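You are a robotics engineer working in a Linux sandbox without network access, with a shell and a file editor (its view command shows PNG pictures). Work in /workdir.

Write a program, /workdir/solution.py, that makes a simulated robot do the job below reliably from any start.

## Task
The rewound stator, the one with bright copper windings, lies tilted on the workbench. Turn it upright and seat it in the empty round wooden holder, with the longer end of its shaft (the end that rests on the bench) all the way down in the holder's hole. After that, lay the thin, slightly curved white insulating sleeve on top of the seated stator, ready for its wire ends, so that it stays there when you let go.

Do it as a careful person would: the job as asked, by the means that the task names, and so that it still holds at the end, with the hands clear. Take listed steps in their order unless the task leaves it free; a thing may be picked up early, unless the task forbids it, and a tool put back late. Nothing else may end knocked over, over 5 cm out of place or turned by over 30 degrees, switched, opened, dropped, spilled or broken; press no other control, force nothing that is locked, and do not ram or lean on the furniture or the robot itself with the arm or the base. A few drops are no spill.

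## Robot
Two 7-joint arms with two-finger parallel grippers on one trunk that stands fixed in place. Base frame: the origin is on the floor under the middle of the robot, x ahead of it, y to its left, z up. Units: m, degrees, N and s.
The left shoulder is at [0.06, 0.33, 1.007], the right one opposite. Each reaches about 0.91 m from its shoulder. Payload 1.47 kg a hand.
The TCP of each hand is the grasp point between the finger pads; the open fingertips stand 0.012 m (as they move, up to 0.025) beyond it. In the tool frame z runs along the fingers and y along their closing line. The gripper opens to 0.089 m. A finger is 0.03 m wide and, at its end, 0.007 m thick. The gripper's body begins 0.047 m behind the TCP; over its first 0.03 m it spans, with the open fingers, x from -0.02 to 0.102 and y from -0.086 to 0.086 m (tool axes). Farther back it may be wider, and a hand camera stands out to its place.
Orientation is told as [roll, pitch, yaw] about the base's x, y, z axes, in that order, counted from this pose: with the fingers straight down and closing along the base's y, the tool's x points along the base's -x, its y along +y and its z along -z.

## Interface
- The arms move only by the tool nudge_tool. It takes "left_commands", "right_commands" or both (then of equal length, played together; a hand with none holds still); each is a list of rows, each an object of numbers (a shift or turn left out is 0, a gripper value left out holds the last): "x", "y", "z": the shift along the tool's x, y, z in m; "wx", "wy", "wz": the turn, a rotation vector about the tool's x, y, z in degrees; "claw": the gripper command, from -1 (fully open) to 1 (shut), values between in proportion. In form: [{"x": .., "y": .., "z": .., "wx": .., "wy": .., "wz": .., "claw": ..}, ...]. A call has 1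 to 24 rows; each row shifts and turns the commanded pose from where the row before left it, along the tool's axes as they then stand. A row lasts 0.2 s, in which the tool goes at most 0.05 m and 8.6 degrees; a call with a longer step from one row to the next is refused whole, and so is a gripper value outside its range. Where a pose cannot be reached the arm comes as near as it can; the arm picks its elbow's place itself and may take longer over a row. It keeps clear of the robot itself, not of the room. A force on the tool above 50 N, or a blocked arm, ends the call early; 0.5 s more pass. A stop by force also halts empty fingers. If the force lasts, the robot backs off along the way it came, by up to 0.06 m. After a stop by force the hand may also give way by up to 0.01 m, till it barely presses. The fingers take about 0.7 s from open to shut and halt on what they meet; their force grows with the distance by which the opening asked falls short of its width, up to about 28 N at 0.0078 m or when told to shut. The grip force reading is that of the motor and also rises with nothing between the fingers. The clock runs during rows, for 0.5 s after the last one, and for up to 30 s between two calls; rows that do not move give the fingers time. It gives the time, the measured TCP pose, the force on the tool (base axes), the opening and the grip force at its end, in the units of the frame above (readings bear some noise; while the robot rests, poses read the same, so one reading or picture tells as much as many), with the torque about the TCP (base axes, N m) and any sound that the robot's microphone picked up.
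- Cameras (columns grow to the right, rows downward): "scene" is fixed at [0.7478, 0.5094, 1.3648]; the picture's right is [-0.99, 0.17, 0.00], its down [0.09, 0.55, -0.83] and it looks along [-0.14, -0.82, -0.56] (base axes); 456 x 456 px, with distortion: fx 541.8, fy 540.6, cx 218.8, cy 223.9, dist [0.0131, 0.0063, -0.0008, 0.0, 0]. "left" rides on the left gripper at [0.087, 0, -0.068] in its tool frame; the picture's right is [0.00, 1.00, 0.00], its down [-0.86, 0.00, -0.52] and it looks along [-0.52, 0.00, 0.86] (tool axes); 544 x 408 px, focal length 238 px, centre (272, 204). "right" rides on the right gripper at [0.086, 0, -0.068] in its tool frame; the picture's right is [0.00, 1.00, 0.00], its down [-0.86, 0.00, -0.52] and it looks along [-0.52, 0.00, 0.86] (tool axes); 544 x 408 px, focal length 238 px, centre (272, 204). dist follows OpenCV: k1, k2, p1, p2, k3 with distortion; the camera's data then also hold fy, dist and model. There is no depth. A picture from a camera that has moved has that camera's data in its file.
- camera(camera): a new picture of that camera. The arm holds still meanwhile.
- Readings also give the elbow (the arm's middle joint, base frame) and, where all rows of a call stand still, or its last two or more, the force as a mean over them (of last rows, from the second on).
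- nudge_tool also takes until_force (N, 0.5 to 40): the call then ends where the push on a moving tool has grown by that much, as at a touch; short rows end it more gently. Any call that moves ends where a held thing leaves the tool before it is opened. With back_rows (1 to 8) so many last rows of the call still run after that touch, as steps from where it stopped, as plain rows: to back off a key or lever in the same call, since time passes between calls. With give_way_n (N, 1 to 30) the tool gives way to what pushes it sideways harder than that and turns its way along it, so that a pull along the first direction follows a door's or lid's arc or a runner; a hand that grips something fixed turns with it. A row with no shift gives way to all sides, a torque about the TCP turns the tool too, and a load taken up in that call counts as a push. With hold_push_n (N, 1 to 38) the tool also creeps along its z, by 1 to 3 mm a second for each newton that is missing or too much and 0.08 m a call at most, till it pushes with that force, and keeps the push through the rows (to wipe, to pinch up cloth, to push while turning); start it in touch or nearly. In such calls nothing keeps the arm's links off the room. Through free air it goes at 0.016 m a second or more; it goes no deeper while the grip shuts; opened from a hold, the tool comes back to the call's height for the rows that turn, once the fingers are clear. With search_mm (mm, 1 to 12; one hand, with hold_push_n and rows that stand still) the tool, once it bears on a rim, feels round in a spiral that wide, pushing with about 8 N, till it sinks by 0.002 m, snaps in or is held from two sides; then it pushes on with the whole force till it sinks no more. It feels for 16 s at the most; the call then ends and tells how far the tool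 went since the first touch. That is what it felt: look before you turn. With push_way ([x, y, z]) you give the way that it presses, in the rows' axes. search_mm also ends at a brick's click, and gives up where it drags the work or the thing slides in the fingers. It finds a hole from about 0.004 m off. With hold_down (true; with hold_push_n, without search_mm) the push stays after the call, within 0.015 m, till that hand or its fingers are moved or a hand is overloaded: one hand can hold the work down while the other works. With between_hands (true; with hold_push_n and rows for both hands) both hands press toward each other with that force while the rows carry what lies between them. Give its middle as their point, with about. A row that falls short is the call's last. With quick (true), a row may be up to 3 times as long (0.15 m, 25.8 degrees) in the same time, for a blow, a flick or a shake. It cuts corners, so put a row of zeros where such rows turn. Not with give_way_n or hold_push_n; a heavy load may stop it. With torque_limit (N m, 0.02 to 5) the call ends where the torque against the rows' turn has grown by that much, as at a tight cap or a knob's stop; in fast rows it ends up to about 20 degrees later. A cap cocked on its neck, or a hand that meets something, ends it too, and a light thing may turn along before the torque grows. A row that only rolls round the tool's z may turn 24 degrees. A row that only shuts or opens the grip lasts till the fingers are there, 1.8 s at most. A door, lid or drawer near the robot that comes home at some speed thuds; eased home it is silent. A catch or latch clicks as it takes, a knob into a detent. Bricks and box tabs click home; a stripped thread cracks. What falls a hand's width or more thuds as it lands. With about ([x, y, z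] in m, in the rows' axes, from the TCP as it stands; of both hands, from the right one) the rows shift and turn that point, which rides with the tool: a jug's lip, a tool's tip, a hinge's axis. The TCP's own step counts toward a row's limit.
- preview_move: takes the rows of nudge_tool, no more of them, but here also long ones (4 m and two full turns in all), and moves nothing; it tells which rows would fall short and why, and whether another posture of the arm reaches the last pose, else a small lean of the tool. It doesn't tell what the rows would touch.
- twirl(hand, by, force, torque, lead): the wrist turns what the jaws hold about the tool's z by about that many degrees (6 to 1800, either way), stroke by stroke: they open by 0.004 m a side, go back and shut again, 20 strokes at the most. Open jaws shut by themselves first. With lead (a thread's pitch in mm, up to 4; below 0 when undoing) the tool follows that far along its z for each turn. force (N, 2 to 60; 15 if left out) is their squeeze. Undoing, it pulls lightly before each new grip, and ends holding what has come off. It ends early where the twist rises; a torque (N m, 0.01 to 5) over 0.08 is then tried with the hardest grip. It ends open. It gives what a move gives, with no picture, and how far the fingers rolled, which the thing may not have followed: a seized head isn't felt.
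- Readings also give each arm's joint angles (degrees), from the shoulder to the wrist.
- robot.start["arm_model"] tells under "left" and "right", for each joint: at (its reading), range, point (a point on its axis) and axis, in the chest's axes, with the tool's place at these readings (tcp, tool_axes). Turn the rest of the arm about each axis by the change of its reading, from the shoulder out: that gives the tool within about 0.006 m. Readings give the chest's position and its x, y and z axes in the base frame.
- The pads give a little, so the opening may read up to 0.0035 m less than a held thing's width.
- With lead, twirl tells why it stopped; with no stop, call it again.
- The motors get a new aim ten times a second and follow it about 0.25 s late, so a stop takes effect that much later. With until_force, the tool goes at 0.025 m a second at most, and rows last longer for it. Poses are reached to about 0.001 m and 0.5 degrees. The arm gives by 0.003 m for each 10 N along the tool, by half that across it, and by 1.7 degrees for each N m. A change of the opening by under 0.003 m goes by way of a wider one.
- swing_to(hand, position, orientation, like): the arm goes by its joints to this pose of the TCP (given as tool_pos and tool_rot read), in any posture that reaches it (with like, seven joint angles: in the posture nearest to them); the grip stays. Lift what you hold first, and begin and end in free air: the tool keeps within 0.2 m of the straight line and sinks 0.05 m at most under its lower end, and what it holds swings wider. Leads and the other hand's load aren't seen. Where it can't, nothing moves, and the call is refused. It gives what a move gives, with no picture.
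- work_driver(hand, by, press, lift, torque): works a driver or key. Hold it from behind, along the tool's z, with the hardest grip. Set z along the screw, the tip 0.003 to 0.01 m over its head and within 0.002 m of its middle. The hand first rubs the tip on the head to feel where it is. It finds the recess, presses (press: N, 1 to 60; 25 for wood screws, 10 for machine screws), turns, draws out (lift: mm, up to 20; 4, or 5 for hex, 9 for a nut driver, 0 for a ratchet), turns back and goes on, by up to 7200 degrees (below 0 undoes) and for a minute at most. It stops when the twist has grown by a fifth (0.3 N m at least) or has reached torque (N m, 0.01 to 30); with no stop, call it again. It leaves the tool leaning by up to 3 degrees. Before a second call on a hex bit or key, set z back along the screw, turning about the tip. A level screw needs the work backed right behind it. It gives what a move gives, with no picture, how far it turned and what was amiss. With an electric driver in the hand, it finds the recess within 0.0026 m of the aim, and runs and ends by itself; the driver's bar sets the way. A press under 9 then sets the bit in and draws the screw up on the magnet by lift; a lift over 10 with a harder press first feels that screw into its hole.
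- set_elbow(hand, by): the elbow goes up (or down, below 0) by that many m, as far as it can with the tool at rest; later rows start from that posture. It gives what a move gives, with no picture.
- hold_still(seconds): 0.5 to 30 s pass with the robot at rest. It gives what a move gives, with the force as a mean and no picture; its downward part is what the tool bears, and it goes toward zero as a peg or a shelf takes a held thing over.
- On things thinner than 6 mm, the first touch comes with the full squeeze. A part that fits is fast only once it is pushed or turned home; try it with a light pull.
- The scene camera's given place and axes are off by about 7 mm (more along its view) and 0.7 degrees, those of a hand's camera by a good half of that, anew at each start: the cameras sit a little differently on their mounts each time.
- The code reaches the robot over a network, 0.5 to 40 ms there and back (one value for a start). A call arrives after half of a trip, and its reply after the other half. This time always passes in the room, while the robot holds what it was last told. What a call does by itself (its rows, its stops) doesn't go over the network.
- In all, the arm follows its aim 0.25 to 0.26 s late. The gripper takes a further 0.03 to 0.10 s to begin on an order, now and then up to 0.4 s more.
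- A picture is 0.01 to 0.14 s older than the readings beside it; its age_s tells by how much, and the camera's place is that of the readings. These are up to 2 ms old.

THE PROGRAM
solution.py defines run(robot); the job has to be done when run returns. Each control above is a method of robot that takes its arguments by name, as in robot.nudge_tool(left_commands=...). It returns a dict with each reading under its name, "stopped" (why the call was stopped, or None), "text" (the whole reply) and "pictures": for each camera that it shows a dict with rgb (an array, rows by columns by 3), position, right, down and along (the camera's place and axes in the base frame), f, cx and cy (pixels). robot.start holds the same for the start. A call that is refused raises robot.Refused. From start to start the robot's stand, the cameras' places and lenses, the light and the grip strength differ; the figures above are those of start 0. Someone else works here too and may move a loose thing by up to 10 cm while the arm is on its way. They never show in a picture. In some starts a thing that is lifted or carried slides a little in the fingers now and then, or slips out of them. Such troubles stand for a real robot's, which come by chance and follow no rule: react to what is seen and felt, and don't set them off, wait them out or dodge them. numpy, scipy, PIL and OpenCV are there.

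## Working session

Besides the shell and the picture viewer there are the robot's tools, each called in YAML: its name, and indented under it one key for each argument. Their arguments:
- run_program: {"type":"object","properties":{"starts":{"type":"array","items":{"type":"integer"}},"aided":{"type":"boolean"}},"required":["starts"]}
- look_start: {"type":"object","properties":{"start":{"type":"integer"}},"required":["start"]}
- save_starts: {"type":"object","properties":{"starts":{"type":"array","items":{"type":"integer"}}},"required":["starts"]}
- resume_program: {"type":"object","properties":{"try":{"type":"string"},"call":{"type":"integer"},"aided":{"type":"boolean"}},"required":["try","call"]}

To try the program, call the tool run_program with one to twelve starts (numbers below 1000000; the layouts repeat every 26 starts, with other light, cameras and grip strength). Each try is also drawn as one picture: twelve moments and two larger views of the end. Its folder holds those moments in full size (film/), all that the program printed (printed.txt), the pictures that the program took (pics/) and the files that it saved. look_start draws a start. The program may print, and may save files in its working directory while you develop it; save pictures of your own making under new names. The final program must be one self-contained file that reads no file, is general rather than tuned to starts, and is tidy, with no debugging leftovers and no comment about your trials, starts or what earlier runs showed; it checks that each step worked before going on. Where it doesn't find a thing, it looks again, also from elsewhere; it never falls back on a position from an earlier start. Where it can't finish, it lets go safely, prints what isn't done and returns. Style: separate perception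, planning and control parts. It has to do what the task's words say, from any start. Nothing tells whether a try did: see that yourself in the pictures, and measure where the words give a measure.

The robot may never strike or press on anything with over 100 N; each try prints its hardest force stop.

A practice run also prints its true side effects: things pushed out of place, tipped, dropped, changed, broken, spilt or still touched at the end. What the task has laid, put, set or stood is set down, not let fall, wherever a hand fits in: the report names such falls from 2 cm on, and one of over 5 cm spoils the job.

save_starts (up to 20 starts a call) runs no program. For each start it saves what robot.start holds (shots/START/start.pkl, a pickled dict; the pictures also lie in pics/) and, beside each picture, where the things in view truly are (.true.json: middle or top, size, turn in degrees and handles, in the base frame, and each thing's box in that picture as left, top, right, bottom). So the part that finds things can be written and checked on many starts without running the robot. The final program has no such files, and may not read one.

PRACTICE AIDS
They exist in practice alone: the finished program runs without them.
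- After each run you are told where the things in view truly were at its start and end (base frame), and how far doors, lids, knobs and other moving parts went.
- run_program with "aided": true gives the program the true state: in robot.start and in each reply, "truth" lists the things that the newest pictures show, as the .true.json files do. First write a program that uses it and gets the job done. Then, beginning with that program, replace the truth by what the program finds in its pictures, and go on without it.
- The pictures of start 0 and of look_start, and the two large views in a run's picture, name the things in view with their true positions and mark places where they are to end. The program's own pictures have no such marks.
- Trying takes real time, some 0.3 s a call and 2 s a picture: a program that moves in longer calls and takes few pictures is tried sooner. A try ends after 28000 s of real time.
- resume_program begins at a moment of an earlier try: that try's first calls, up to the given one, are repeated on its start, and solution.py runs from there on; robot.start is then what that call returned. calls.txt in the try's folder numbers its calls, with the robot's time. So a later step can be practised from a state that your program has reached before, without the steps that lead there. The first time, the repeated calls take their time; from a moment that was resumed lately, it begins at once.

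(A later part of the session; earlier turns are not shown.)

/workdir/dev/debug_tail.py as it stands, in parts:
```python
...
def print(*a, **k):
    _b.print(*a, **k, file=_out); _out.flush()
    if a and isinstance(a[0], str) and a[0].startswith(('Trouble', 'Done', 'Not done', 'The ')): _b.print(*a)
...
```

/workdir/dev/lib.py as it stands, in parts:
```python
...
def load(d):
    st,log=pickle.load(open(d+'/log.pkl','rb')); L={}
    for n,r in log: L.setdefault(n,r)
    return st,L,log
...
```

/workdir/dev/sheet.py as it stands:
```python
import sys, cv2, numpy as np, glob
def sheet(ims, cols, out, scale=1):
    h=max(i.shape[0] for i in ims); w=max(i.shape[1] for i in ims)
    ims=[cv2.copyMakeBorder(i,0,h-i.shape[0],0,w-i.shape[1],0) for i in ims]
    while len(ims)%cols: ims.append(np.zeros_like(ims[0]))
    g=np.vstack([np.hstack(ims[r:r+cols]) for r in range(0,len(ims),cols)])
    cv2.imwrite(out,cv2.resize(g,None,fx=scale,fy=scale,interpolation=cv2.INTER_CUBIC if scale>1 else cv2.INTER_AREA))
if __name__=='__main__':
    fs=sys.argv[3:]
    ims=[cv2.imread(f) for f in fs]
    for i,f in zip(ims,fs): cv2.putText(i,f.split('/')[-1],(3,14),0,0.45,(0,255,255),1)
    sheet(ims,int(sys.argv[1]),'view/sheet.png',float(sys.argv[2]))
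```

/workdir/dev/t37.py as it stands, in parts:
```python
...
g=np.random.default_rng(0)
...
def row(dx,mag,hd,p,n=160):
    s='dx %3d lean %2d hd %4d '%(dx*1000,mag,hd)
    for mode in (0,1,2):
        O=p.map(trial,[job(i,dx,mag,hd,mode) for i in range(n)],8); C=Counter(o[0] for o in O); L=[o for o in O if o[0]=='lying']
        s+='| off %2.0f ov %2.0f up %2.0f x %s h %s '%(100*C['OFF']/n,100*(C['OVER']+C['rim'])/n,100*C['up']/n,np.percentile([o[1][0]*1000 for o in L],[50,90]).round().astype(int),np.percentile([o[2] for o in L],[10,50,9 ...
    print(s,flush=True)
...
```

```bash
cd /workdir; cat dev/dropsim.py; cat dev/t37.py
```

```text
# my own rough model: stator slipping out of two pads beside the holder, near the bench's edge
import sys; sys.path.insert(0,'/workdir/dev')
from lib import *
import mujoco
from scipy.spatial.transform import Rotation as R
from multiprocessing import Pool
from collections import Counter
def cyl(r,lo,hi,m,x=''): return f'<geom type="cylinder" size="{r} {(hi-lo)/2}" pos="0 0 {(hi+lo)/2}" mass="{m}" {x}/>'
def q(A): return ' '.join(map(str,np.roll(R.from_matrix(A).as_quat(),1)))
def v(a): return ' '.join(map(str,a))
def trial(a):
    seed,tip,vel,lean,heading,slant,mode=a; g=np.random.default_rng(seed); tip=np.array(tip,float); vel=np.array(vel,float)
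    f=S.direction(heading); left=S.direction(heading+90)
    fw,sd=lean[0]+g.normal()*1.2,lean[1]+g.normal()*1.0
    axis=S.unit(S.UP+np.tan(np.radians(fw))*f+np.tan(np.radians(sd))*left); T=S.turn_onto(S.UP,axis)
    z=T@S.direction(heading,180-slant); y=T@left; A=np.stack([np.cross(y,z),y,z],1)
    c,s_,_=S.direction(slant); tcp=tip+(.098+.001+.0175*c+.015*s_+g.normal()*.001)*axis-.007*z
    pads=''.join(f'<body pos="0 {k*.0095} .004"><joint name="p{k}" type="slide" axis="0 {-k} 0" damping="350" armature="1" limited="true" range="-.01 .006"/><geom name="pad{k}" type="box" size=".014 .0035 .0205" mass=".05" priority="1" condim="4" friction="1.2 .003 .0001" contype="2" conaffinity="0" solref="{.004 if mode==0 else .012} 1" solimp="{'.95 .99 .001' if mode==0 else '.6 .95 .003'}"/></body>' for k in (1,-1))
    xml=f'''<mujoco><option timestep=".001" cone="elliptic" impratio="10" integrator="implicitfast"/><default><geom condim="{g.choice([3,4,6])}" friction="{g.uniform(.4,.9)} .004 .0001" solref="{g.uniform(.004,.012)} 1"/></default><worldbody>
    <geom type="box" size=".4 1 .02" pos="{.4-.075} 0 -.02"/>{cyl(.053,0,.08,1).replace('pos="0 0','pos=".152 -.119')}
    <body><freejoint/>{cyl(.055,0,.012,.08)}{cyl(.022,.012,.05,.04)}</body>
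    <body name="st" pos="{v(tip)}" quat="{q(T)}"><freejoint/>{cyl(.006,0,.122,.1,'conaffinity="3"')}{cyl(.0075,.048,.098,.02,'conaffinity="3"')}{cyl(.05,.065,.081,.53)}{cyl(.044,.06,.086,.2)}</body>
    <body pos="{v(tcp)}" gravcomp="1"><inertial pos="0 0 0" mass="1000" diaginertia="1 1 1"/><joint type="slide" axis="1 0 0"/><joint type="slide" axis="0 1 0"/><joint type="slide" axis="0 0 1"/><body quat="{q(A)}">{pads}</body></body>
    </worldbody><equality><joint joint1="p1" joint2="p-1" solref=".003 1"/></equality></mujoco>'''
    m=mujoco.MjModel.from_xml_string(xml); d=mujoco.MjData(m); d.qfrc_applied[15:17]=28
    for i in range(80): d.qvel[12:15]=0; mujoco.mj_step(m,d)
    d.qvel[6:9]+=vel; mu=g.uniform(*MU)
    if mode==1: mu=g.uniform(.08,.14)
    if mode<2:
        for k in (1,-1): m.geom(f'pad{k}').friction[:2]=mu,.003*mu/1.2
    T=g.uniform(.03,.25)
    for i in range(55):
        if mode==2: d.qfrc_applied[15:17]=max(-2,28*(1-i*.01/T))
        d.qvel[12:15]=vel; mujoco.mj_step(m,d,10)
        if i*.01>T and d.qpos[9]<tip[2]-.03: break
    m.geom('pad1').contype=0; m.geom('pad-1').contype=0
    for i in range(50):
        d.qvel[12:15]=0; mujoco.mj_step(m,d,100)
        if d.qpos[9]<-.15 or (i>8 and np.abs(d.qvel[6:12]).max()<.02): break
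    ax=d.body('st').xmat.reshape(3,3)[:,2]; core=d.qpos[7:10]+.073*ax; t=S.angle_between(ax,S.UP)
    kind='OFF' if core[2]<0 else 'up' if t<15 else 'lying' if t<75 else 'rim' if t<105 else 'OVER'
    return kind,core,S.heading_of(ax),S.norm(d.qpos[:2])
MU=(.01,.10)
def report(name,jobs,p):
    O=p.map(trial,jobs,8); C=Counter(o[0] for o in O); n=len(O); L=[o for o in O if o[0]=='lying']
    h=np.array([o[2] for o in L]); x=np.array([o[1][0] for o in L])*1000
    print('%-34s'%(name,),' '.join('%s %2.0f'%(k,100*C[k]/n) for k in ('OFF','OVER','rim','up','lying')),'| heading',np.percentile(h,[10,50,90]).round() if len(L) else '','core x',np.percentile(x,[10,50,90]).round() if len(L) else '','holder>2cm %.0f'%(100*np.mean([o[3]>.02 for o in O])),flush=True)
from dropsim import *
g=np.random.default_rng(0)
def job(i,dx,mag,hd,mode):
    w=g.uniform(20,28); slant=g.choice([60,72,72,84]); lean=(mag*np.cos(np.radians(hd-w)),mag*np.sin(np.radians(hd-w)))
    if i%4==0: return (i,(dx,-.124,g.uniform(.03,.06)),(0,0,.06),lean,w,slant,mode)
    y=g.uniform(-.124,-.09); return (i,(dx*-y/.124,y,.066),(-dx/.124*.06,.06,0),lean,w,slant,mode)
def row(dx,mag,hd,p,n=160):
    s='dx %3d lean %2d hd %4d '%(dx*1000,mag,hd)
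    for mode in (0,1,2):
        O=p.map(trial,[job(i,dx,mag,hd,mode) for i in range(n)],8); C=Counter(o[0] for o in O); L=[o for o in O if o[0]=='lying']
        s+='| off %2.0f ov %2.0f up %2.0f x %s h %s '%(100*C['OFF']/n,100*(C['OVER']+C['rim'])/n,100*C['up']/n,np.percentile([o[1][0]*1000 for o in L],[50,90]).round().astype(int),np.percentile([o[2] for o in L],[10,50,90]).round().astype(int))
    print(s,flush=True)
with Pool(2) as p:
    for a in ((0,2.5,20),(0,7,-31),(0,17,-42),(-.02,17,-42),(-.02,17,-25),(-.02,14,-35),(-.02,21,-35),(-.035,17,-30),(-.035,21,-30)): row(*a,p)
```

```bash
cd /workdir; cat > dev/t48.py <<'E'
from lib import *
import os,re
for d in '022_start2 032_start0 038_start9 043_start112 043_start115 044_start2 045_start2 049_start7'.split():
    st,log=pickle.load(open('runs/'+d+'/log.pkl','rb'))
    for i,(n,k,r) in enumerate(log):
        if n=='nudge_tool' and 'left the tool' in (r['stopped'] or ''):
            p=log[i-1][2] if log[i-1][0]!='camera' else log[i-2][2]
            rows=k['right_commands']; row=int(re.search(r'row (\d+)',r['stopped']).group(1))
            print(d,'row',row,'/',len(rows),'dt %.1f'%(r['time_s']-p['time_s']),'from',np.array(p['right_tool_pos'])*1000,'to',np.array(r['right_tool_pos'])*1000,'gf',p['right_grip_force'],r['right_grip_force'],'w',p['right_grip_width'],r['right_grip_width'],[l for l in r['text'].split('\n') if 'heard' in l])
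print(r['text'] if 0 else '')
print([x[2]['stopped'] for x in log if x[0]=='nudge_tool' and 'left the tool' in (x[2]['stopped'] or '')][0])
E
OMP_NUM_THREADS=1 python3 dev/t48.py
```

```text
022_start2 row 16 / 21 dt 3.5 from [ 763.7 -227.1  839. ] to [ 736.5 -228.9  885.8] gf 27.1 19.0 w 0.0115 0.0 []
022_start2 row 8 / 17 dt 3.6 from [ 737.8 -234.5  890.1] to [ 729.  -224.1  949.6] gf 26.6 21.8 w 0.0115 0.0001 []
032_start0 row 13 / 17 dt 4.4 from [ 772.  -283.7  888. ] to [ 767.7 -218.3  945.1] gf 27.8 21.5 w 0.0115 0.0 []
032_start0 row 17 / 24 dt 3.8 from [ 723.4 -296.   835.1] to [ 747.3 -287.1  877.8] gf 27.8 21.0 w 0.0116 0.0001 []
032_start0 row 13 / 24 dt 3.0 from [ 758.2 -300.6  835.7] to [ 762.2 -280.8  872.7] gf 28.1 20.9 w 0.0116 0.0 []
038_start9 row 11 / 17 dt 3.4 from [ 768.6 -285.2  891.3] to [ 763.3 -239.8  950.7] gf 27.7 19.7 w 0.0116 0.0 ['heard: thud, thud']
043_start112 row 12 / 20 dt 2.8 from [ 765.  -226.8  838.3] to [ 743.  -230.4  873.6] gf 27.7 21.6 w 0.0116 0.0001 []
043_start112 row 7 / 17 dt 2.7 from [ 730.5 -244.3  890.7] to [ 731.4 -239.9  949.6] gf 28.1 22.9 w 0.0118 0.0001 []
043_start112 row 8 / 17 dt 2.9 from [ 731.2 -246.3  889.4] to [ 731.6 -228.8  949.2] gf 27.3 22.6 w 0.0118 0.0 []
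043_start115 row 8 / 18 dt 2.8 from [ 730.5 -240.9  891.8] to [ 732.6 -240.9  955.4] gf 28.4 23.1 w 0.0116 0.0 []
043_start115 row 9 / 19 dt 3.1 from [ 731.2 -262.1  889.8] to [ 731.1 -245.7  954.4] gf 27.6 20.3 w 0.0115 0.0 ['heard: thud']
044_start2 row 11 / 21 dt 2.6 from [ 764.  -227.3  838.7] to [ 744.  -229.8  873.3] gf 27.0 20.0 w 0.0115 0.0 []
044_start2 row 21 / 21 dt 5.0 from [ 760.2 -224.1  838.6] to [ 746.3 -258.4  888.3] gf 26.8 22.0 w 0.0115 0.0 []
044_start2 row 12 / 21 dt 2.7 from [ 804.  -202.4  839.9] to [ 763.  -211.6  874.2] gf 27.3 19.4 w 0.0115 0.0 []
044_start2 row 13 / 17 dt 3.6 from [ 730.  -251.4  895.8] to [ 740.  -194.7  962.3] gf 26.8 22.2 w 0.0115 0.0001 []
045_start2 row 10 / 17 dt 3.2 from [ 725.7 -264.1  884.3] to [ 731.4 -229.5  944.3] gf 26.9 21.7 w 0.0116 0.0 []
049_start7 row 12 / 22 dt 2.9 from [ 814.8 -227.5  838.6] to [ 779.9 -229.   876.3] gf 27.9 22.7 w 0.0116 0.0 []
049_start7 row 13 / 22 dt 3.0 from [ 800.1 -227.   838.2] to [ 772.8 -231.   879.2] gf 28.0 20.3 w 0.0115 0.0 ['heard: thud']

stopped in row 12 (right hand): the held thing left the tool; the commanded pose is now the measured one
```

```bash
cd /workdir; python3 - <<'E'
s=open('dev/dropsim.py').read()
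s=s.replace("    T=g.uniform(.03,.25)\n    for i in range(55):\n        if mode==2: d.qfrc_applied[15:17]=max(-2,28*(1-i*.01/T))\n",
"    T=g.uniform(.03,.25) if mode<3 else .01\n    weak=g.uniform(.8,3.)\n    for i in range(55 if mode<3 else 90):\n        if mode==2: d.qfrc_applied[15:17]=max(-2,28*(1-i*.01/T))\n        if mode==3: d.qfrc_applied[15:17]=weak\n")
open('dev/dropsim.py','w').write(s)
s=open('dev/t37.py').read()
s=s.replace('(0,1,2)','(0,1,2,3)').replace("x %s h %s '","x %s '").replace(",np.percentile([o[2] for o in L],[10,50,90]).round().astype(int))",")")
s=s[:s.index('    for a in (')]+"    for a in eval(sys.argv[1]): row(*a,p)\n"
open('dev/t49.py','w').write(s)
E
time OMP_NUM_THREADS=1 timeout 570 python3 dev/t49.py '[(dx,m,h) for dx in (-.02,0.0,.015,.03) for m,h in ((0,0),(7,-31),(18,-42))]'
```

```text
dx -20 lean  0 hd    0 | off 39 ov  0 up 49 x [31 45] | off 44 ov  0 up 28 x [41 58] | off 41 ov  0 up 39 x [32 47] | off 49 ov  1 up 32 x [37 59] 
dx -20 lean  7 hd  -31 | off 70 ov  0 up  2 x [23 59] | off 46 ov  1 up 11 x [ 4 62] | off 68 ov  1 up 20 x [ 0 59] | off 14 ov  0 up 10 x [58 65] 
dx -20 lean 18 hd  -42 | off  0 ov  0 up  0 x [43 52] | off  0 ov  0 up  0 x [12 48] | off  4 ov  0 up  2 x [-4 65] | off 11 ov  1 up  5 x [53 70] 
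dx   0 lean  0 hd    0 | off 24 ov  1 up 52 x [49 62] | off 26 ov  0 up 36 x [60 64] | off 31 ov  1 up 40 x [51 62] | off 38 ov  1 up 38 x [53 66] 
dx   0 lean  7 hd  -31 | off 48 ov  2 up  1 x [56 64] | off 11 ov  0 up 12 x [30 69] | off 31 ov  1 up 27 x [10 58] | off  9 ov  0 up 17 x [65 73] 
dx   0 lean 18 hd  -42 | off  1 ov  0 up  0 x [54 59] | off  0 ov  0 up  0 x [28 51] | off  1 ov  0 up  1 x [-2 66] | off  1 ov  0 up  2 x [43 74] 
dx  15 lean  0 hd    0 | off  9 ov  0 up 49 x [57 67] | off 16 ov  0 up 35 x [55 70] | off 12 ov  0 up 44 x [41 65] | off 20 ov  0 up 41 x [ 9 70] 
dx  15 lean  7 hd  -31 | off  9 ov  0 up  1 x [ 9 67] | off  1 ov  0 up  9 x [27 73] | off  2 ov  0 up 32 x [-1 57] | off  3 ov  0 up 10 x [68 77] 
dx  15 lean 18 hd  -42 | off 41 ov  4 up  0 x [48 57] | off  0 ov  0 up  0 x [30 50] | off  0 ov  0 up  2 x [ 4 71] | off  0 ov  0 up  5 x [35 79] 
dx  30 lean  0 hd    0 | off  2 ov  0 up 48 x [21 70] | off  3 ov  0 up 37 x [30 71] | off  2 ov  1 up 47 x [ 9 69] | off  2 ov  0 up 32 x [11 70] 
dx  30 lean  7 hd  -31 | off  3 ov  0 up  1 x [ 4 68] | off  0 ov  0 up  7 x [44 80] | off  0 ov  0 up 29 x [-5 30] | off  0 ov  1 up 16 x [74 82] 
dx  30 lean 18 hd  -42 | off 22 ov  1 up  0 x [-29  50] | off  3 ov  1 up  0 x [16 51] | off  5 ov  1 up  2 x [39 88] | off  3 ov  1 up  1 x [33 85] 
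real	8m48.077s
user	17m2.979s
sys	0m0.768s
```

```bash
cd /workdir; cat > dev/t50.py <<'E'
from dropsim import *
g=np.random.default_rng(0)
def job(i,dx,dx2,mag,hd,mode):
    w=g.uniform(20,28); slant=g.choice([60,72,72,84]); lean=(mag*np.cos(np.radians(hd-w)),mag*np.sin(np.radians(hd-w)))
    y=g.uniform(-.095,-.02); return (i,(dx2+(dx-dx2)*-y/.124,y,.066),(-(dx-dx2)/.124*.06,.06,0),lean,w,slant,mode)
def row(dx,dx2,mag,hd,p,n=120):
    s='dx %3d %3d lean %2d hd %4d '%(dx*1000,dx2*1000,mag,hd)
    for mode in (0,1,2,3):
        O=p.map(trial,[job(i,dx,dx2,mag,hd,mode) for i in range(n)],8); C=Counter(o[0] for o in O); L=[o for o in O if o[0]=='lying']
        s+='| off %2.0f ov %2.0f up %2.0f x %s '%(100*C['OFF']/n,100*(C['OVER']+C['rim'])/n,100*C['up']/n,np.percentile([o[1][0]*1000 for o in L],[50,90]).round().astype(int))
    print(s,flush=True)
with Pool(2) as p:
    for a in eval(sys.argv[1]): row(*a,p)
E
(OMP_NUM_THREADS=1 python3 dev/t50.py '[(dx,d2,m,h) for dx,d2 in ((.03,0),(.03,.03)) for m,h in ((0,0),(7,-31),(12,-60))]+[(0,0,18,-42)]'; OMP_NUM_THREADS=1 python3 dev/t49.py '[(.024,0,0),(.024,7,-31),(.024,12,-60),(.03,4,-31),(.03,12,-60),(.036,0,0)]') > /tmp/sim.txt 2>&1; cat /tmp/sim.txt
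```

```text
dx  30   0 lean  0 hd    0 | off 22 ov 13 up 42 x [22 74] | off 26 ov 10 up 44 x [50 83] | off  8 ov 34 up 38 x [ 4 68] | off 15 ov 42 up 28 x [ 0 62] 
dx  30   0 lean  7 hd  -31 | off 14 ov 22 up 21 x [30 76] | off 13 ov 34 up 17 x [66 86] | off 24 ov 15 up 28 x [11 67] | off  7 ov 59 up  8 x [76 93] 
dx  30   0 lean 12 hd  -60 | off 19 ov 39 up  5 x [34 65] | off 12 ov 53 up  7 x [21 53] | off 10 ov 23 up 36 x [20 82] | off 12 ov 37 up 17 x [78 86] 
dx  30  30 lean  0 hd    0 | off  5 ov 16 up 41 x [77 91] | off  5 ov 18 up 46 x [76 86] | off  3 ov 30 up 46 x [75 85] | off  3 ov 42 up 34 x [73 93] 
dx  30  30 lean  7 hd  -31 | off  1 ov 38 up 16 x [76 94] | off  2 ov 44 up  4 x [83 98] | off  2 ov 36 up 28 x [ 85 108] | off  2 ov 48 up  4 x [ 86 102] 
dx  30  30 lean 12 hd  -60 | off 22 ov  8 up  1 x [46 77] | off 23 ov  9 up  1 x [14 50] | off  1 ov 24 up 22 x [84 98] | off  0 ov 49 up  9 x [84 98] 
dx   0   0 lean 18 hd  -42 | off 15 ov 38 up  0 x [49 67] | off  2 ov 62 up  0 x [31 60] | off  0 ov 18 up 17 x [17 91] | off  8 ov 42 up  8 x [34 91] 
dx  24 lean  0 hd    0 | off  3 ov  0 up 52 x [11 69] | off  4 ov  0 up 35 x [26 71] | off  2 ov  0 up 41 x [12 66] | off  4 ov  1 up 36 x [13 69] 
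dx  24 lean  7 hd  -31 | off  3 ov  1 up  2 x [ 7 71] | off  1 ov  0 up  5 x [42 78] | off  1 ov  0 up 23 x [-14  47] | off  1 ov  0 up  9 x [71 78] 
dx  24 lean 12 hd  -60 | off 24 ov  2 up  0 x [45 55] | off  2 ov  0 up  0 x [38 52] | off  1 ov  1 up 38 x [57 75] | off  2 ov  0 up 15 x [67 75] 
dx  30 lean  4 hd  -31 | off  1 ov  0 up  3 x [-7 43] | off  0 ov  0 up  9 x [67 77] | off  1 ov  0 up 29 x [-25  26] | off  1 ov  0 up 19 x [70 78] 
dx  30 lean 12 hd  -60 | off 18 ov  0 up  0 x [37 55] | off  9 ov  0 up  1 x [39 54] | off  2 ov  0 up 29 x [54 72] | off  0 ov  0 up 16 x [68 76] 
dx  36 lean  0 hd    0 | off  1 ov  0 up 49 x [16 71] | off  0 ov  0 up 42 x [ 9 75] | off  1 ov  0 up 48 x [13 70] | off  0 ov  1 up 35 x [11 72] 
```

```bash
cd /workdir; wc -l src/*; cat dev/make.sh; cat src/c_planning.py
```

```text
  217 src/a_geometry.py
  492 src/b_perception.py
  366 src/c_planning.py
  112 src/d_control.py
  524 src/e_job.py
 1711 total
#!/bin/bash
cd /workdir
if [ "$1" = final ]; then cat src/[a-e]_*.py | grep -v 'if DEBUG' > solution.py; else cat src/[a-e]_*.py dev/debug_tail.py $2 > solution.py; fi
python3 -m py_compile solution.py && wc -l solution.py


# ======================================================================================
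# Planning: postures, viewpoints, grasps and paths
# ======================================================================================

FINGERS_DOWN = np.diag([-1.0, 1.0, -1.0])  # the tool's axes at zero roll, pitch and yaw
CAMERA_PLACE, CAMERA_SIGHT = np.array([0.086, 0.0, -0.068]), unit([-0.517, 0.0, 0.856])
FULL_OPENING, FINGERTIP, FINGER_HALF_WIDTH = 0.089, 0.0245, 0.015


class Kinematics:
    """One arm's joints, as the robot describes them at the start."""

    def __init__(self, start, hand):
        model = start["arm_model"][hand]
        chest, chest_axes = np.array(start["chest position"]), np.array(start["chest axes"])
        self.zero, self.limits = np.array(model["at"]), np.array(model["range"])
        self.points, self.axes = chest + model["point"] @ chest_axes, unit(model["axis"] @ chest_axes)
        self.tool = Pose(chest + model["tcp"] @ chest_axes, (model["tool_axes"] @ chest_axes).T)
        self.shoulder = self.points[1]
        self.easy = np.array([20.0, 25.0, 0.0, 100.0, 0.0, 0.0, 0.0])  # elbow up, wrist straight

    def outward(self, place):
        """The heading from the shoulder to a place."""
        return heading_of(place - self.shoulder)

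    def drawn_up(self, pose, height):
        """The pose taken up to this height at least, and inwards so that it stays in reach."""
        rise = max(0.0, height - pose.place[2])
        return Pose(pose.place + rise * (UP - 0.3 * direction(self.outward(pose.place))), pose.axes)

    def forward(self, joints):
        """The tool's pose, and a point on each joint's axis and that axis."""
        turns = Rotation.from_rotvec(self.axes * (joints - self.zero)[:, None], degrees=True).as_matrix()
        rotation, shift, points, axes = np.eye(3), np.zeros(3), [], []
        for point, axis, own in zip(self.points, self.axes, turns):
            points.append(rotation @ point + shift)
            axes.append(rotation @ axis)
            rotation = rotation @ own
            shift = points[-1] - rotation @ point
        tool = Pose(rotation @ self.tool.place + shift, rotation @ self.tool.axes)
        return tool, np.array(points), np.array(axes)

    def solve(self, pose, joints=None):
        """Joint angles for a pose, kept clear of the limits and near the easy posture, or None."""
        joints = self.easy if joints is None else joints
        for step in range(40):
            tool, points, axes = self.forward(joints)
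            error = np.r_[pose.place - tool.place, 0.25 * np.radians(turn_vector(pose.axes @ tool.axes.T))]
            if step > 6 and norm(error) < 5e-4:
                return joints
            jacobian = np.vstack([np.cross(axes, tool.place - points).T, 0.25 * axes.T])
            inverse = jacobian.T @ np.linalg.inv(jacobian @ jacobian.T + 2e-4 * np.eye(6))
            relax = (np.eye(7) - inverse @ jacobian) @ (self.easy - joints) * (0.3 if step < 6 else 0.0)
            change = np.degrees(inverse @ error) + relax
            change *= min(1, 25 / (np.abs(change).max() + 1e-9))
            joints = np.clip(joints + change, *(self.limits + [6, -6]).T)
        return None

    def strain(self, poses):
        """How awkward it is to pass through these poses in turn; infinite where one is out of reach."""
        joints, worst = None, 0.0
        for pose in poses:
            joints = self.solve(pose, joints)
            if joints is None:
                return np.inf
            bends = (joints - self.easy) / [150, 150, 150, 200, 90, 90, 130]
            stretch = max(0.0, 50 - joints[3]) / 20
            worst = max(worst, np.sum(bends ** 2) + stretch ** 2)
        return worst


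def raised(pose, height):
    return Pose(pose.place + height * UP, pose.axes)


def leaning(heading, lean, spin=0.0):
    """Tool axes with the fingers leaning from straight down towards a heading.

    Without spin, the camera is on the far side and the fingers close across the heading.
    """
    return turn(UP, heading) @ turn(Y, -lean) @ turn(UP, 180 + spin) @ FINGERS_DOWN


def astride(arm, point, along, pitch, bank):
    """Tool axes that close across a level line, pitched along it and banked away from the shoulder."""
    side = np.sign(wrap(arm.outward(point) - along))
    return turn(direction(along), side * bank) @ leaning(along, pitch)


def viewpoint(target, axes, distance):
    """The tool pose at which the camera looks at a target from this distance."""
    return Pose(target - axes @ (distance * CAMERA_SIGHT + CAMERA_PLACE), axes)


def hand_boxes(opening):
    """The fingers, the gripper's body, its camera and the wrist, as pairs of corners in tool axes."""
    gap, half = opening / 2, FINGER_HALF_WIDTH
    finger = np.array([[(-half, gap, -0.012), (half, gap + 0.011, FINGERTIP)],
                       [(-half, gap, -0.047), (half, gap + 0.024, -0.012)]])
    body = [[(-0.02, -0.086, -0.077), (0.03, 0.086, -0.047)],
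            [(0.03, -0.025, -0.090), (0.102, 0.025, -0.047)],
            [(-0.045, -0.045, -0.250), (0.045, 0.045, -0.077)]]
    return np.sort(np.concatenate([finger, finger * [1, -1, 1], body]), axis=1)


def clearance(pose, opening, points):
    """The distance from the hand to the nearest of these points."""
    boxes, local = hand_boxes(opening), ((points - pose.place) @ pose.axes)[:, None]
    return norm(local - np.clip(local, boxes[:, 0], boxes[:, 1])).min(initial=1.0)


def lowest(pose, opening):
    """The height of the hand's lowest corner."""
    return pose.place[2] + (hand_boxes(opening) * pose.axes[2]).min(1).sum(1).min()


def kept_clear(arm, pose, solid):
    """The pose, raised until the open hand can come down to it without touching a solid."""
    while any(clearance(arm.drawn_up(pose, pose.place[2] + rise), FULL_OPENING, solid) < 0.012
              for rise in (0.0, 0.03, 0.06, 0.09)):
        pose = arm.drawn_up(pose, pose.place[2] + 0.015)
    return pose


def bulk_penalty(pose, level):
    """A cost for bringing the hand's bulky parts down among the things on the bench."""
    bottom = pose.place[2] + (hand_boxes(FULL_OPENING)[4:] * pose.axes[2]).min(1).sum(1).min()
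    return max(0.0, level + 0.10 - bottom) / 0.06


def easiest(arm, options, failure):
    """Of (cost, poses, plan) options, the plan whose cost plus the strain of its poses is least."""
    least, chosen = np.inf, None
    for cost, poses, plan in sorted(options, key=lambda option: option[0]):
        if cost < least and (total := cost + arm.strain(poses)) < least:
            least, chosen = total, plan
    if chosen is None:
        raise Trouble(failure)
    return chosen


def working_heading(arm, place):
    """The way in which the fingers point while they hold the stator over a place."""
    return arm.outward(place) + 8


def plan_lookout(arm, target, heading, other_hand):
    """A pose from which to see a target from about this heading, clear of the other hand's poses."""
    corners = [corner for box in hand_boxes(FULL_OPENING) for corner in product(*box.T)]
    busy = np.array([pose.place + corners @ pose.axes.T for pose in other_hand]).reshape(-1, 3)
    distances, options = np.arange(0.29, 0.55, 0.04), []
    for aside, tilt, roll, distance in product((-20, -8, 0, 10), (58, 50), (-120, -90, -60), distances):
        back = direction(heading + aside, tilt)
        axes = frame(-back, UP) @ turn(UP, roll) @ turn(Y, angle_between(CAMERA_SIGHT, UP) - 10)
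        pose = Pose(target + distance * back - axes @ CAMERA_PLACE, axes)
        if lowest(pose, FULL_OPENING) > target[2] + 0.045 and clearance(pose, FULL_OPENING, busy) > 0.025:
            options.append((abs(aside) / 100 + abs(tilt - 58) / 25 + 6 * distance, [pose], pose))
    return easiest(arm, options, "the holder cannot be watched from the side")


# ---- The stator ----

Hold = namedtuple("Hold", "foot axis")  # the held stator's stance in tool axes
# end: where the gripped end points; poses: the tool's, from its approach on; path: see uprighting
StatorPlan = namedtuple("StatorPlan", "end poses path")
APPROACH_OPENING = 0.05
SLANTS = (72, 60, 84, 90, 45, 30, 12)  # of the fingers to the shaft; the first is the best


def hold_of(tool, stance):
    """The pads centre the shaft between them and square it to their closing line."""
    flat = [1, 0, 1]
    return Hold((stance.foot - tool.place) @ tool.axes * flat, unit(stance.axis @ tool.axes * flat))


def held_stance(tool, hold):
    return Stance(tool.place + tool.axes @ hold.foot, tool.axes @ hold.axis)


def tool_for(hold, stance, axes):
    """The tool pose, near the given axes, that brings the held stator to a stance."""
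    axes = turn_onto(axes @ hold.axis, stance.axis) @ axes
    return Pose(stance.foot - axes @ hold.foot, axes)


def shaft_grasp(stator, roll, slant):
    """A grasp of the shaft's short end: slant is 0 end on and 90 from the side, roll 0 from above."""
    axes = frame(-stator.axis, turn(stator.axis, roll) @ -UP) @ turn(Y, slant)
    cosine, sine, _ = direction(slant)
    corner = (FINGERTIP - 0.007) * max(cosine, 0) + FINGER_HALF_WIDTH * sine
    return Pose(stator.foot + (COLLAR.high + 0.001 + corner) * stator.axis - 0.007 * axes[:, 2], axes)


def backed_off(pose):
    return Pose(pose.place - 0.055 * pose.axes[:, 2], pose.axes)


def room_for(poses, holder):
    """Whether the hand keeps off the bench and the holder in these poses."""
    stand = HOLDER.surface(holder)
    return all(lowest(pose, APPROACH_OPENING) > holder.foot[2] + 0.006
               and clearance(pose, APPROACH_OPENING, stand) > 0.006 for pose in poses)


def tilting(stator, end_tilt, yaw, rolling=0.0, drift=(0, 0, 0), lift=0.0):
    """The (stance, rotation) steps that tilt the stator to an angle and yaw it about its core.

    rolling is 1 as it would roll and 0 with its core at rest; drift shifts it over the bench as well.
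    It stays on the bench until it is nearly upright, as the pads cannot bear its torque before.
    """
    start, hinge, shares = tilt_of(stator), np.cross(stator.axis, UP), np.linspace(0, 1, 21)
    tilts, yaws = start + shares * (end_tilt - start), yaw * shares ** 2
    heights = np.array([core_height(tilt) for tilt in tilts])
    forward = heights[:, None] * direction(heading_of(stator.axis) + yaws)
    shifts = rolling * cumulative_trapezoid(forward, np.radians(tilts), axis=0, initial=0)
    shifts += np.outer(shares, drift)
    shifts[:, 2] = heights - heights[0] + lift * np.maximum(0.0, 1 - tilts / min(start, 34))
    rotations = [turn(UP, about) @ turn(hinge, start - tilt) for about, tilt in zip(yaws, tilts)]
    return [(stator_at(core_of(stator) + shift, rotation @ stator.axis), rotation)
            for shift, rotation in zip(shifts, rotations)]


def uprighting(stator, axes, heading, holder, home):
    """The (stance, tool axes) steps that stand the stator up and leave the tool facing a heading.

    Unless the holder is in the way, it is drawn back towards its home, the clear spot where
    it first lay, and nearly abreast of the holder, which is within easy reach.
    """
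    yaw = wrap(heading + 90 - heading_of(turn_onto(stator.axis, UP) @ -axes[:, 1]))
    drift = np.clip(np.r_[holder.foot[0] - 0.02, home[1:]] - core_of(stator), -0.1, 0.1)
    room = min(apart(core_of(stator), holder.foot), CORE.radius + BASE.radius) - 0.015
    for way in (drift, drift * X):
        steps = tilting(stator, 0.0, yaw, drift=way, lift=0.010)
        if all(apart(stance.foot, holder.foot) > BASE.radius + 0.012 and apart(core_of(stance), holder.foot) > room
               for stance, _ in steps[5:]):
            break
    else:
        steps = tilting(stator, 0.0, yaw, rolling=1.0, lift=0.010 + BASE.high)
    return [(stance, rotation @ axes) for stance, rotation in steps]


def carrying_axis(place, holder):
    """The stator's axis on its way: leaning clearly away from the bench's edge and from the holder.

    Should it fall, it then topples straight onto the bench instead of wobbling and rolling off.
    """
    return direction(heading_of(X + 0.9 * direction(heading_of(place - holder.foot))), 19.0)


def plan_seating(arm, stator, holder, home, blocked_ways):
    """The best way to take the loose stator by its short end, stand it up and bring it to the holder."""
    heading, solid, options = working_heading(arm, holder.foot), STATOR.surface(stator), []
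    for roll, slant in product(range(-180, 180, 20), SLANTS):
        grasp = shaft_grasp(stator, roll, slant)
        if grasp.axes[2, 2] > -0.2 or clearance(grasp, APPROACH_OPENING, solid) < 0.004:
            continue
        hold, path = hold_of(grasp, stator), uprighting(stator, grasp.axes, heading, holder, home)
        poses = [backed_off(grasp)] + [tool_for(hold, *step) for step in path[::4]]
        if not room_for(poses, holder):
            continue
        poses += [tool_for(hold, Stance(holder.foot + height * UP, UP), path[-1][1]) for height in (0.07, 0.0)]
        swing = angle_between(grasp.axes[:, 1], poses[-1].axes[:, 1])
        cost = max(bulk_penalty(pose, holder.foot[2]) for pose in poses)
        cost += swing / 120 + abs(slant - SLANTS[0]) / 40
        cost += sum(angle_between(grasp.axes[:, 2], way) < 25 for way in blocked_ways)
        options.append((cost, poses, StatorPlan(stator.axis, poses, path)))
    return easiest(arm, options, "the stator lies where the hand cannot take it")


def tipping(stator, yaw, holder):
    """The (stance, rotation) steps that roll the stator back onto its long end, or None.

    It is pulled farther than it would roll, so that it cannot wedge where it slides,
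    and is then pushed back from the bench's front edge, beyond the holder's middle.
    """
    steps = tilting(stator, ON_RIM - 20, yaw, rolling=1.4)[::2]
    last, rotation = steps[-1]
    push = max(0.0, holder.foot[0] + 0.014 - core_of(last)[0]) * X
    steps += [(Stance(last.foot + share * push, last.axis), rotation) for share in (0.5, 1.0)]
    cores = np.array([core_of(stance) for stance, _ in steps])
    room = apart(cores, holder.foot)
    on_bench = cores[:, 0].min() > min(cores[0, 0], holder.foot[0] - BASE.radius) - 0.008
    return steps if on_bench and room.min() > min(room[0], CORE.radius + BOSS.radius) - 0.004 else None


def plan_tipping(arm, stator, holder):
    """The best way to take a stator that has rolled over by its long end, and tip it back."""
    ways = {yaw: tipping(stator, yaw, holder) for yaw in range(-120, 121, 40)}
    solid, options = STATOR.surface(stator), []
    for flip, pitch, bank in product((0, 180), range(-14, 50, 7), (0, 12, 24)):
        axes = astride(arm, stator.foot, heading_of(stator.axis) + flip, pitch, bank)
        grasp = Pose(stator.foot + 0.024 * stator.axis - 0.007 * axes[:, 2], axes)
        if clearance(grasp, APPROACH_OPENING, solid) < 0.004:
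            continue
        for yaw in filter(ways.get, ways):
            poses = [Pose(stance.foot + rotation @ (grasp.place - stator.foot), rotation @ axes)
                     for stance, rotation in ways[yaw]]
            if room_for(poses, holder):
                poses.insert(0, backed_off(grasp))
                cost = bulk_penalty(poses[-1], holder.foot[2]) + (bank / 20) ** 2 + abs(yaw) / 80
                options.append((cost, poses, StatorPlan(-stator.axis, poses, None)))
    return easiest(arm, options, "the stator has rolled over where the hand cannot tip it back")


# ---- The sleeve ----

Pinch = namedtuple("Pinch", "pose pitch opening overhang")  # overhang: from the fingers to its middle
NARROW_OPENING, RELEASE_OPENING = 0.008, 0.011


def aim_beside(place, stator):
    """Where to aim a camera, so that the seated stator does not hide a place close to it."""
    return place + max(0.0, 0.115 - apart(place, stator.foot)) * direction(heading_of(place - stator.foot))


def pinch_pose(arm, point, along, pitch, bank):
    """The pose with the fingertips' lowest corners astride a line at a point."""
    axes, low_corner = astride(arm, point, along, pitch, bank), -FINGER_HALF_WIDTH * min(0.8, pitch / 25)
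    return Pose(point - axes @ [low_corner, 0, FINGERTIP], axes)


def plan_pick(arm, sleeve, stator):
    """How to pinch the sleeve, at its middle if there is room. Fingers set askew turn it into line."""
    shares = np.array([0.0, -0.4, 0.4, -0.75, 0.75])
    points, options = sleeve_line(sleeve, shares)[0] - SLEEVE_RADIUS * UP, []
    solid = np.concatenate([STATOR.surface(stator), HOLDER.surface(holder_under(stator))])
    solid = solid[solid[:, 2] > points[:, 2].min() + 0.005]
    ways = product((1, -1), range(-60, 61, 20), range(0, 49, 12), (0, 4, 8, 12))
    for (share, point), (facing, skew, pitch, bank) in product(zip(shares, points), ways):
        pose = pinch_pose(arm, point, sleeve.heading + 90 * (1 - facing) + skew, pitch, bank)
        opening = 0.018 + abs(skew) * 0.0002
        if pose.axes[:, 2] @ direction(arm.outward(point)) < -0.2:
            continue
        if all(clearance(raised(pose, height), opening, solid) > 0.006 for height in (0.0, 0.03, 0.06, 0.09)):
            cost = (bank / 11) ** 2 + (pitch / 45) ** 2 + (skew / 45) ** 2 + 1.5 * abs(share)
            pinch = Pinch(pose, pitch, opening, -facing * share * SLEEVE_LENGTH / 2)
            options.append((cost, [raised(pose, 0.03), raised(pose, -0.005)], pinch))
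    return easiest(arm, options, "the sleeve lies where the hand cannot take it")


def carrying_pose(arm, pose, stator):
    """The pose lifted straight up over the stator's top, and leant outwards if the reach needs it."""
    place = np.r_[pose.place[:2], stator.foot[2] + SHAFT.high + FINGERTIP + 0.008]
    hinge = direction(arm.outward(place) - 90)
    lifted = {lean: Pose(place, turn(hinge, lean) @ pose.axes) for lean in (0, 6, 12, 20)}
    return easiest(arm, [(lean / 40, [high], high) for lean, high in lifted.items()],
                   "the sleeve cannot be lifted over the stator")


def plan_laying(arm, pinch, stator, wires):
    """The pose that lays the held sleeve along the windings, clear of the shaft and the wire ends."""
    start, solid, options = carrying_pose(arm, pinch.pose, stator), STATOR.surface(stator), []
    shaft = solid[solid[:, 2] > stator.foot[2] + WINDINGS.high + 0.002]
    for heading, side, bank, tip in product(range(0, 360, 15), (-90, 90), (0, 7, 14), (-8, 0, 8)):
        middle = stator.foot + WINDINGS.high * UP + 0.028 * direction(heading)
        point = middle - pinch.overhang * direction(heading + side)
        pose = pinch_pose(arm, point, heading + side, max(0, pinch.pitch + tip), bank)
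        swing = turn_vector(pose.axes @ start.axes.T)
        if norm(swing) < 150 and clearance(pose, RELEASE_OPENING, shaft) > 0.003:
            halfway = Pose((start.place + pose.place) / 2, turn(swing + 1e-9, norm(swing) / 2) @ start.axes)
            crowding = wires[np.arange(heading - 50, heading + 51) % 360].mean() / wires.mean()
            cost = 1.5 * crowding + norm(swing) / 400 + (bank / 25) ** 2 + (tip / 15) ** 2
            options.append((cost, [halfway, raised(pose, 0.02)], pose))
    return easiest(arm, options, "the top of the stator is out of reach")
```

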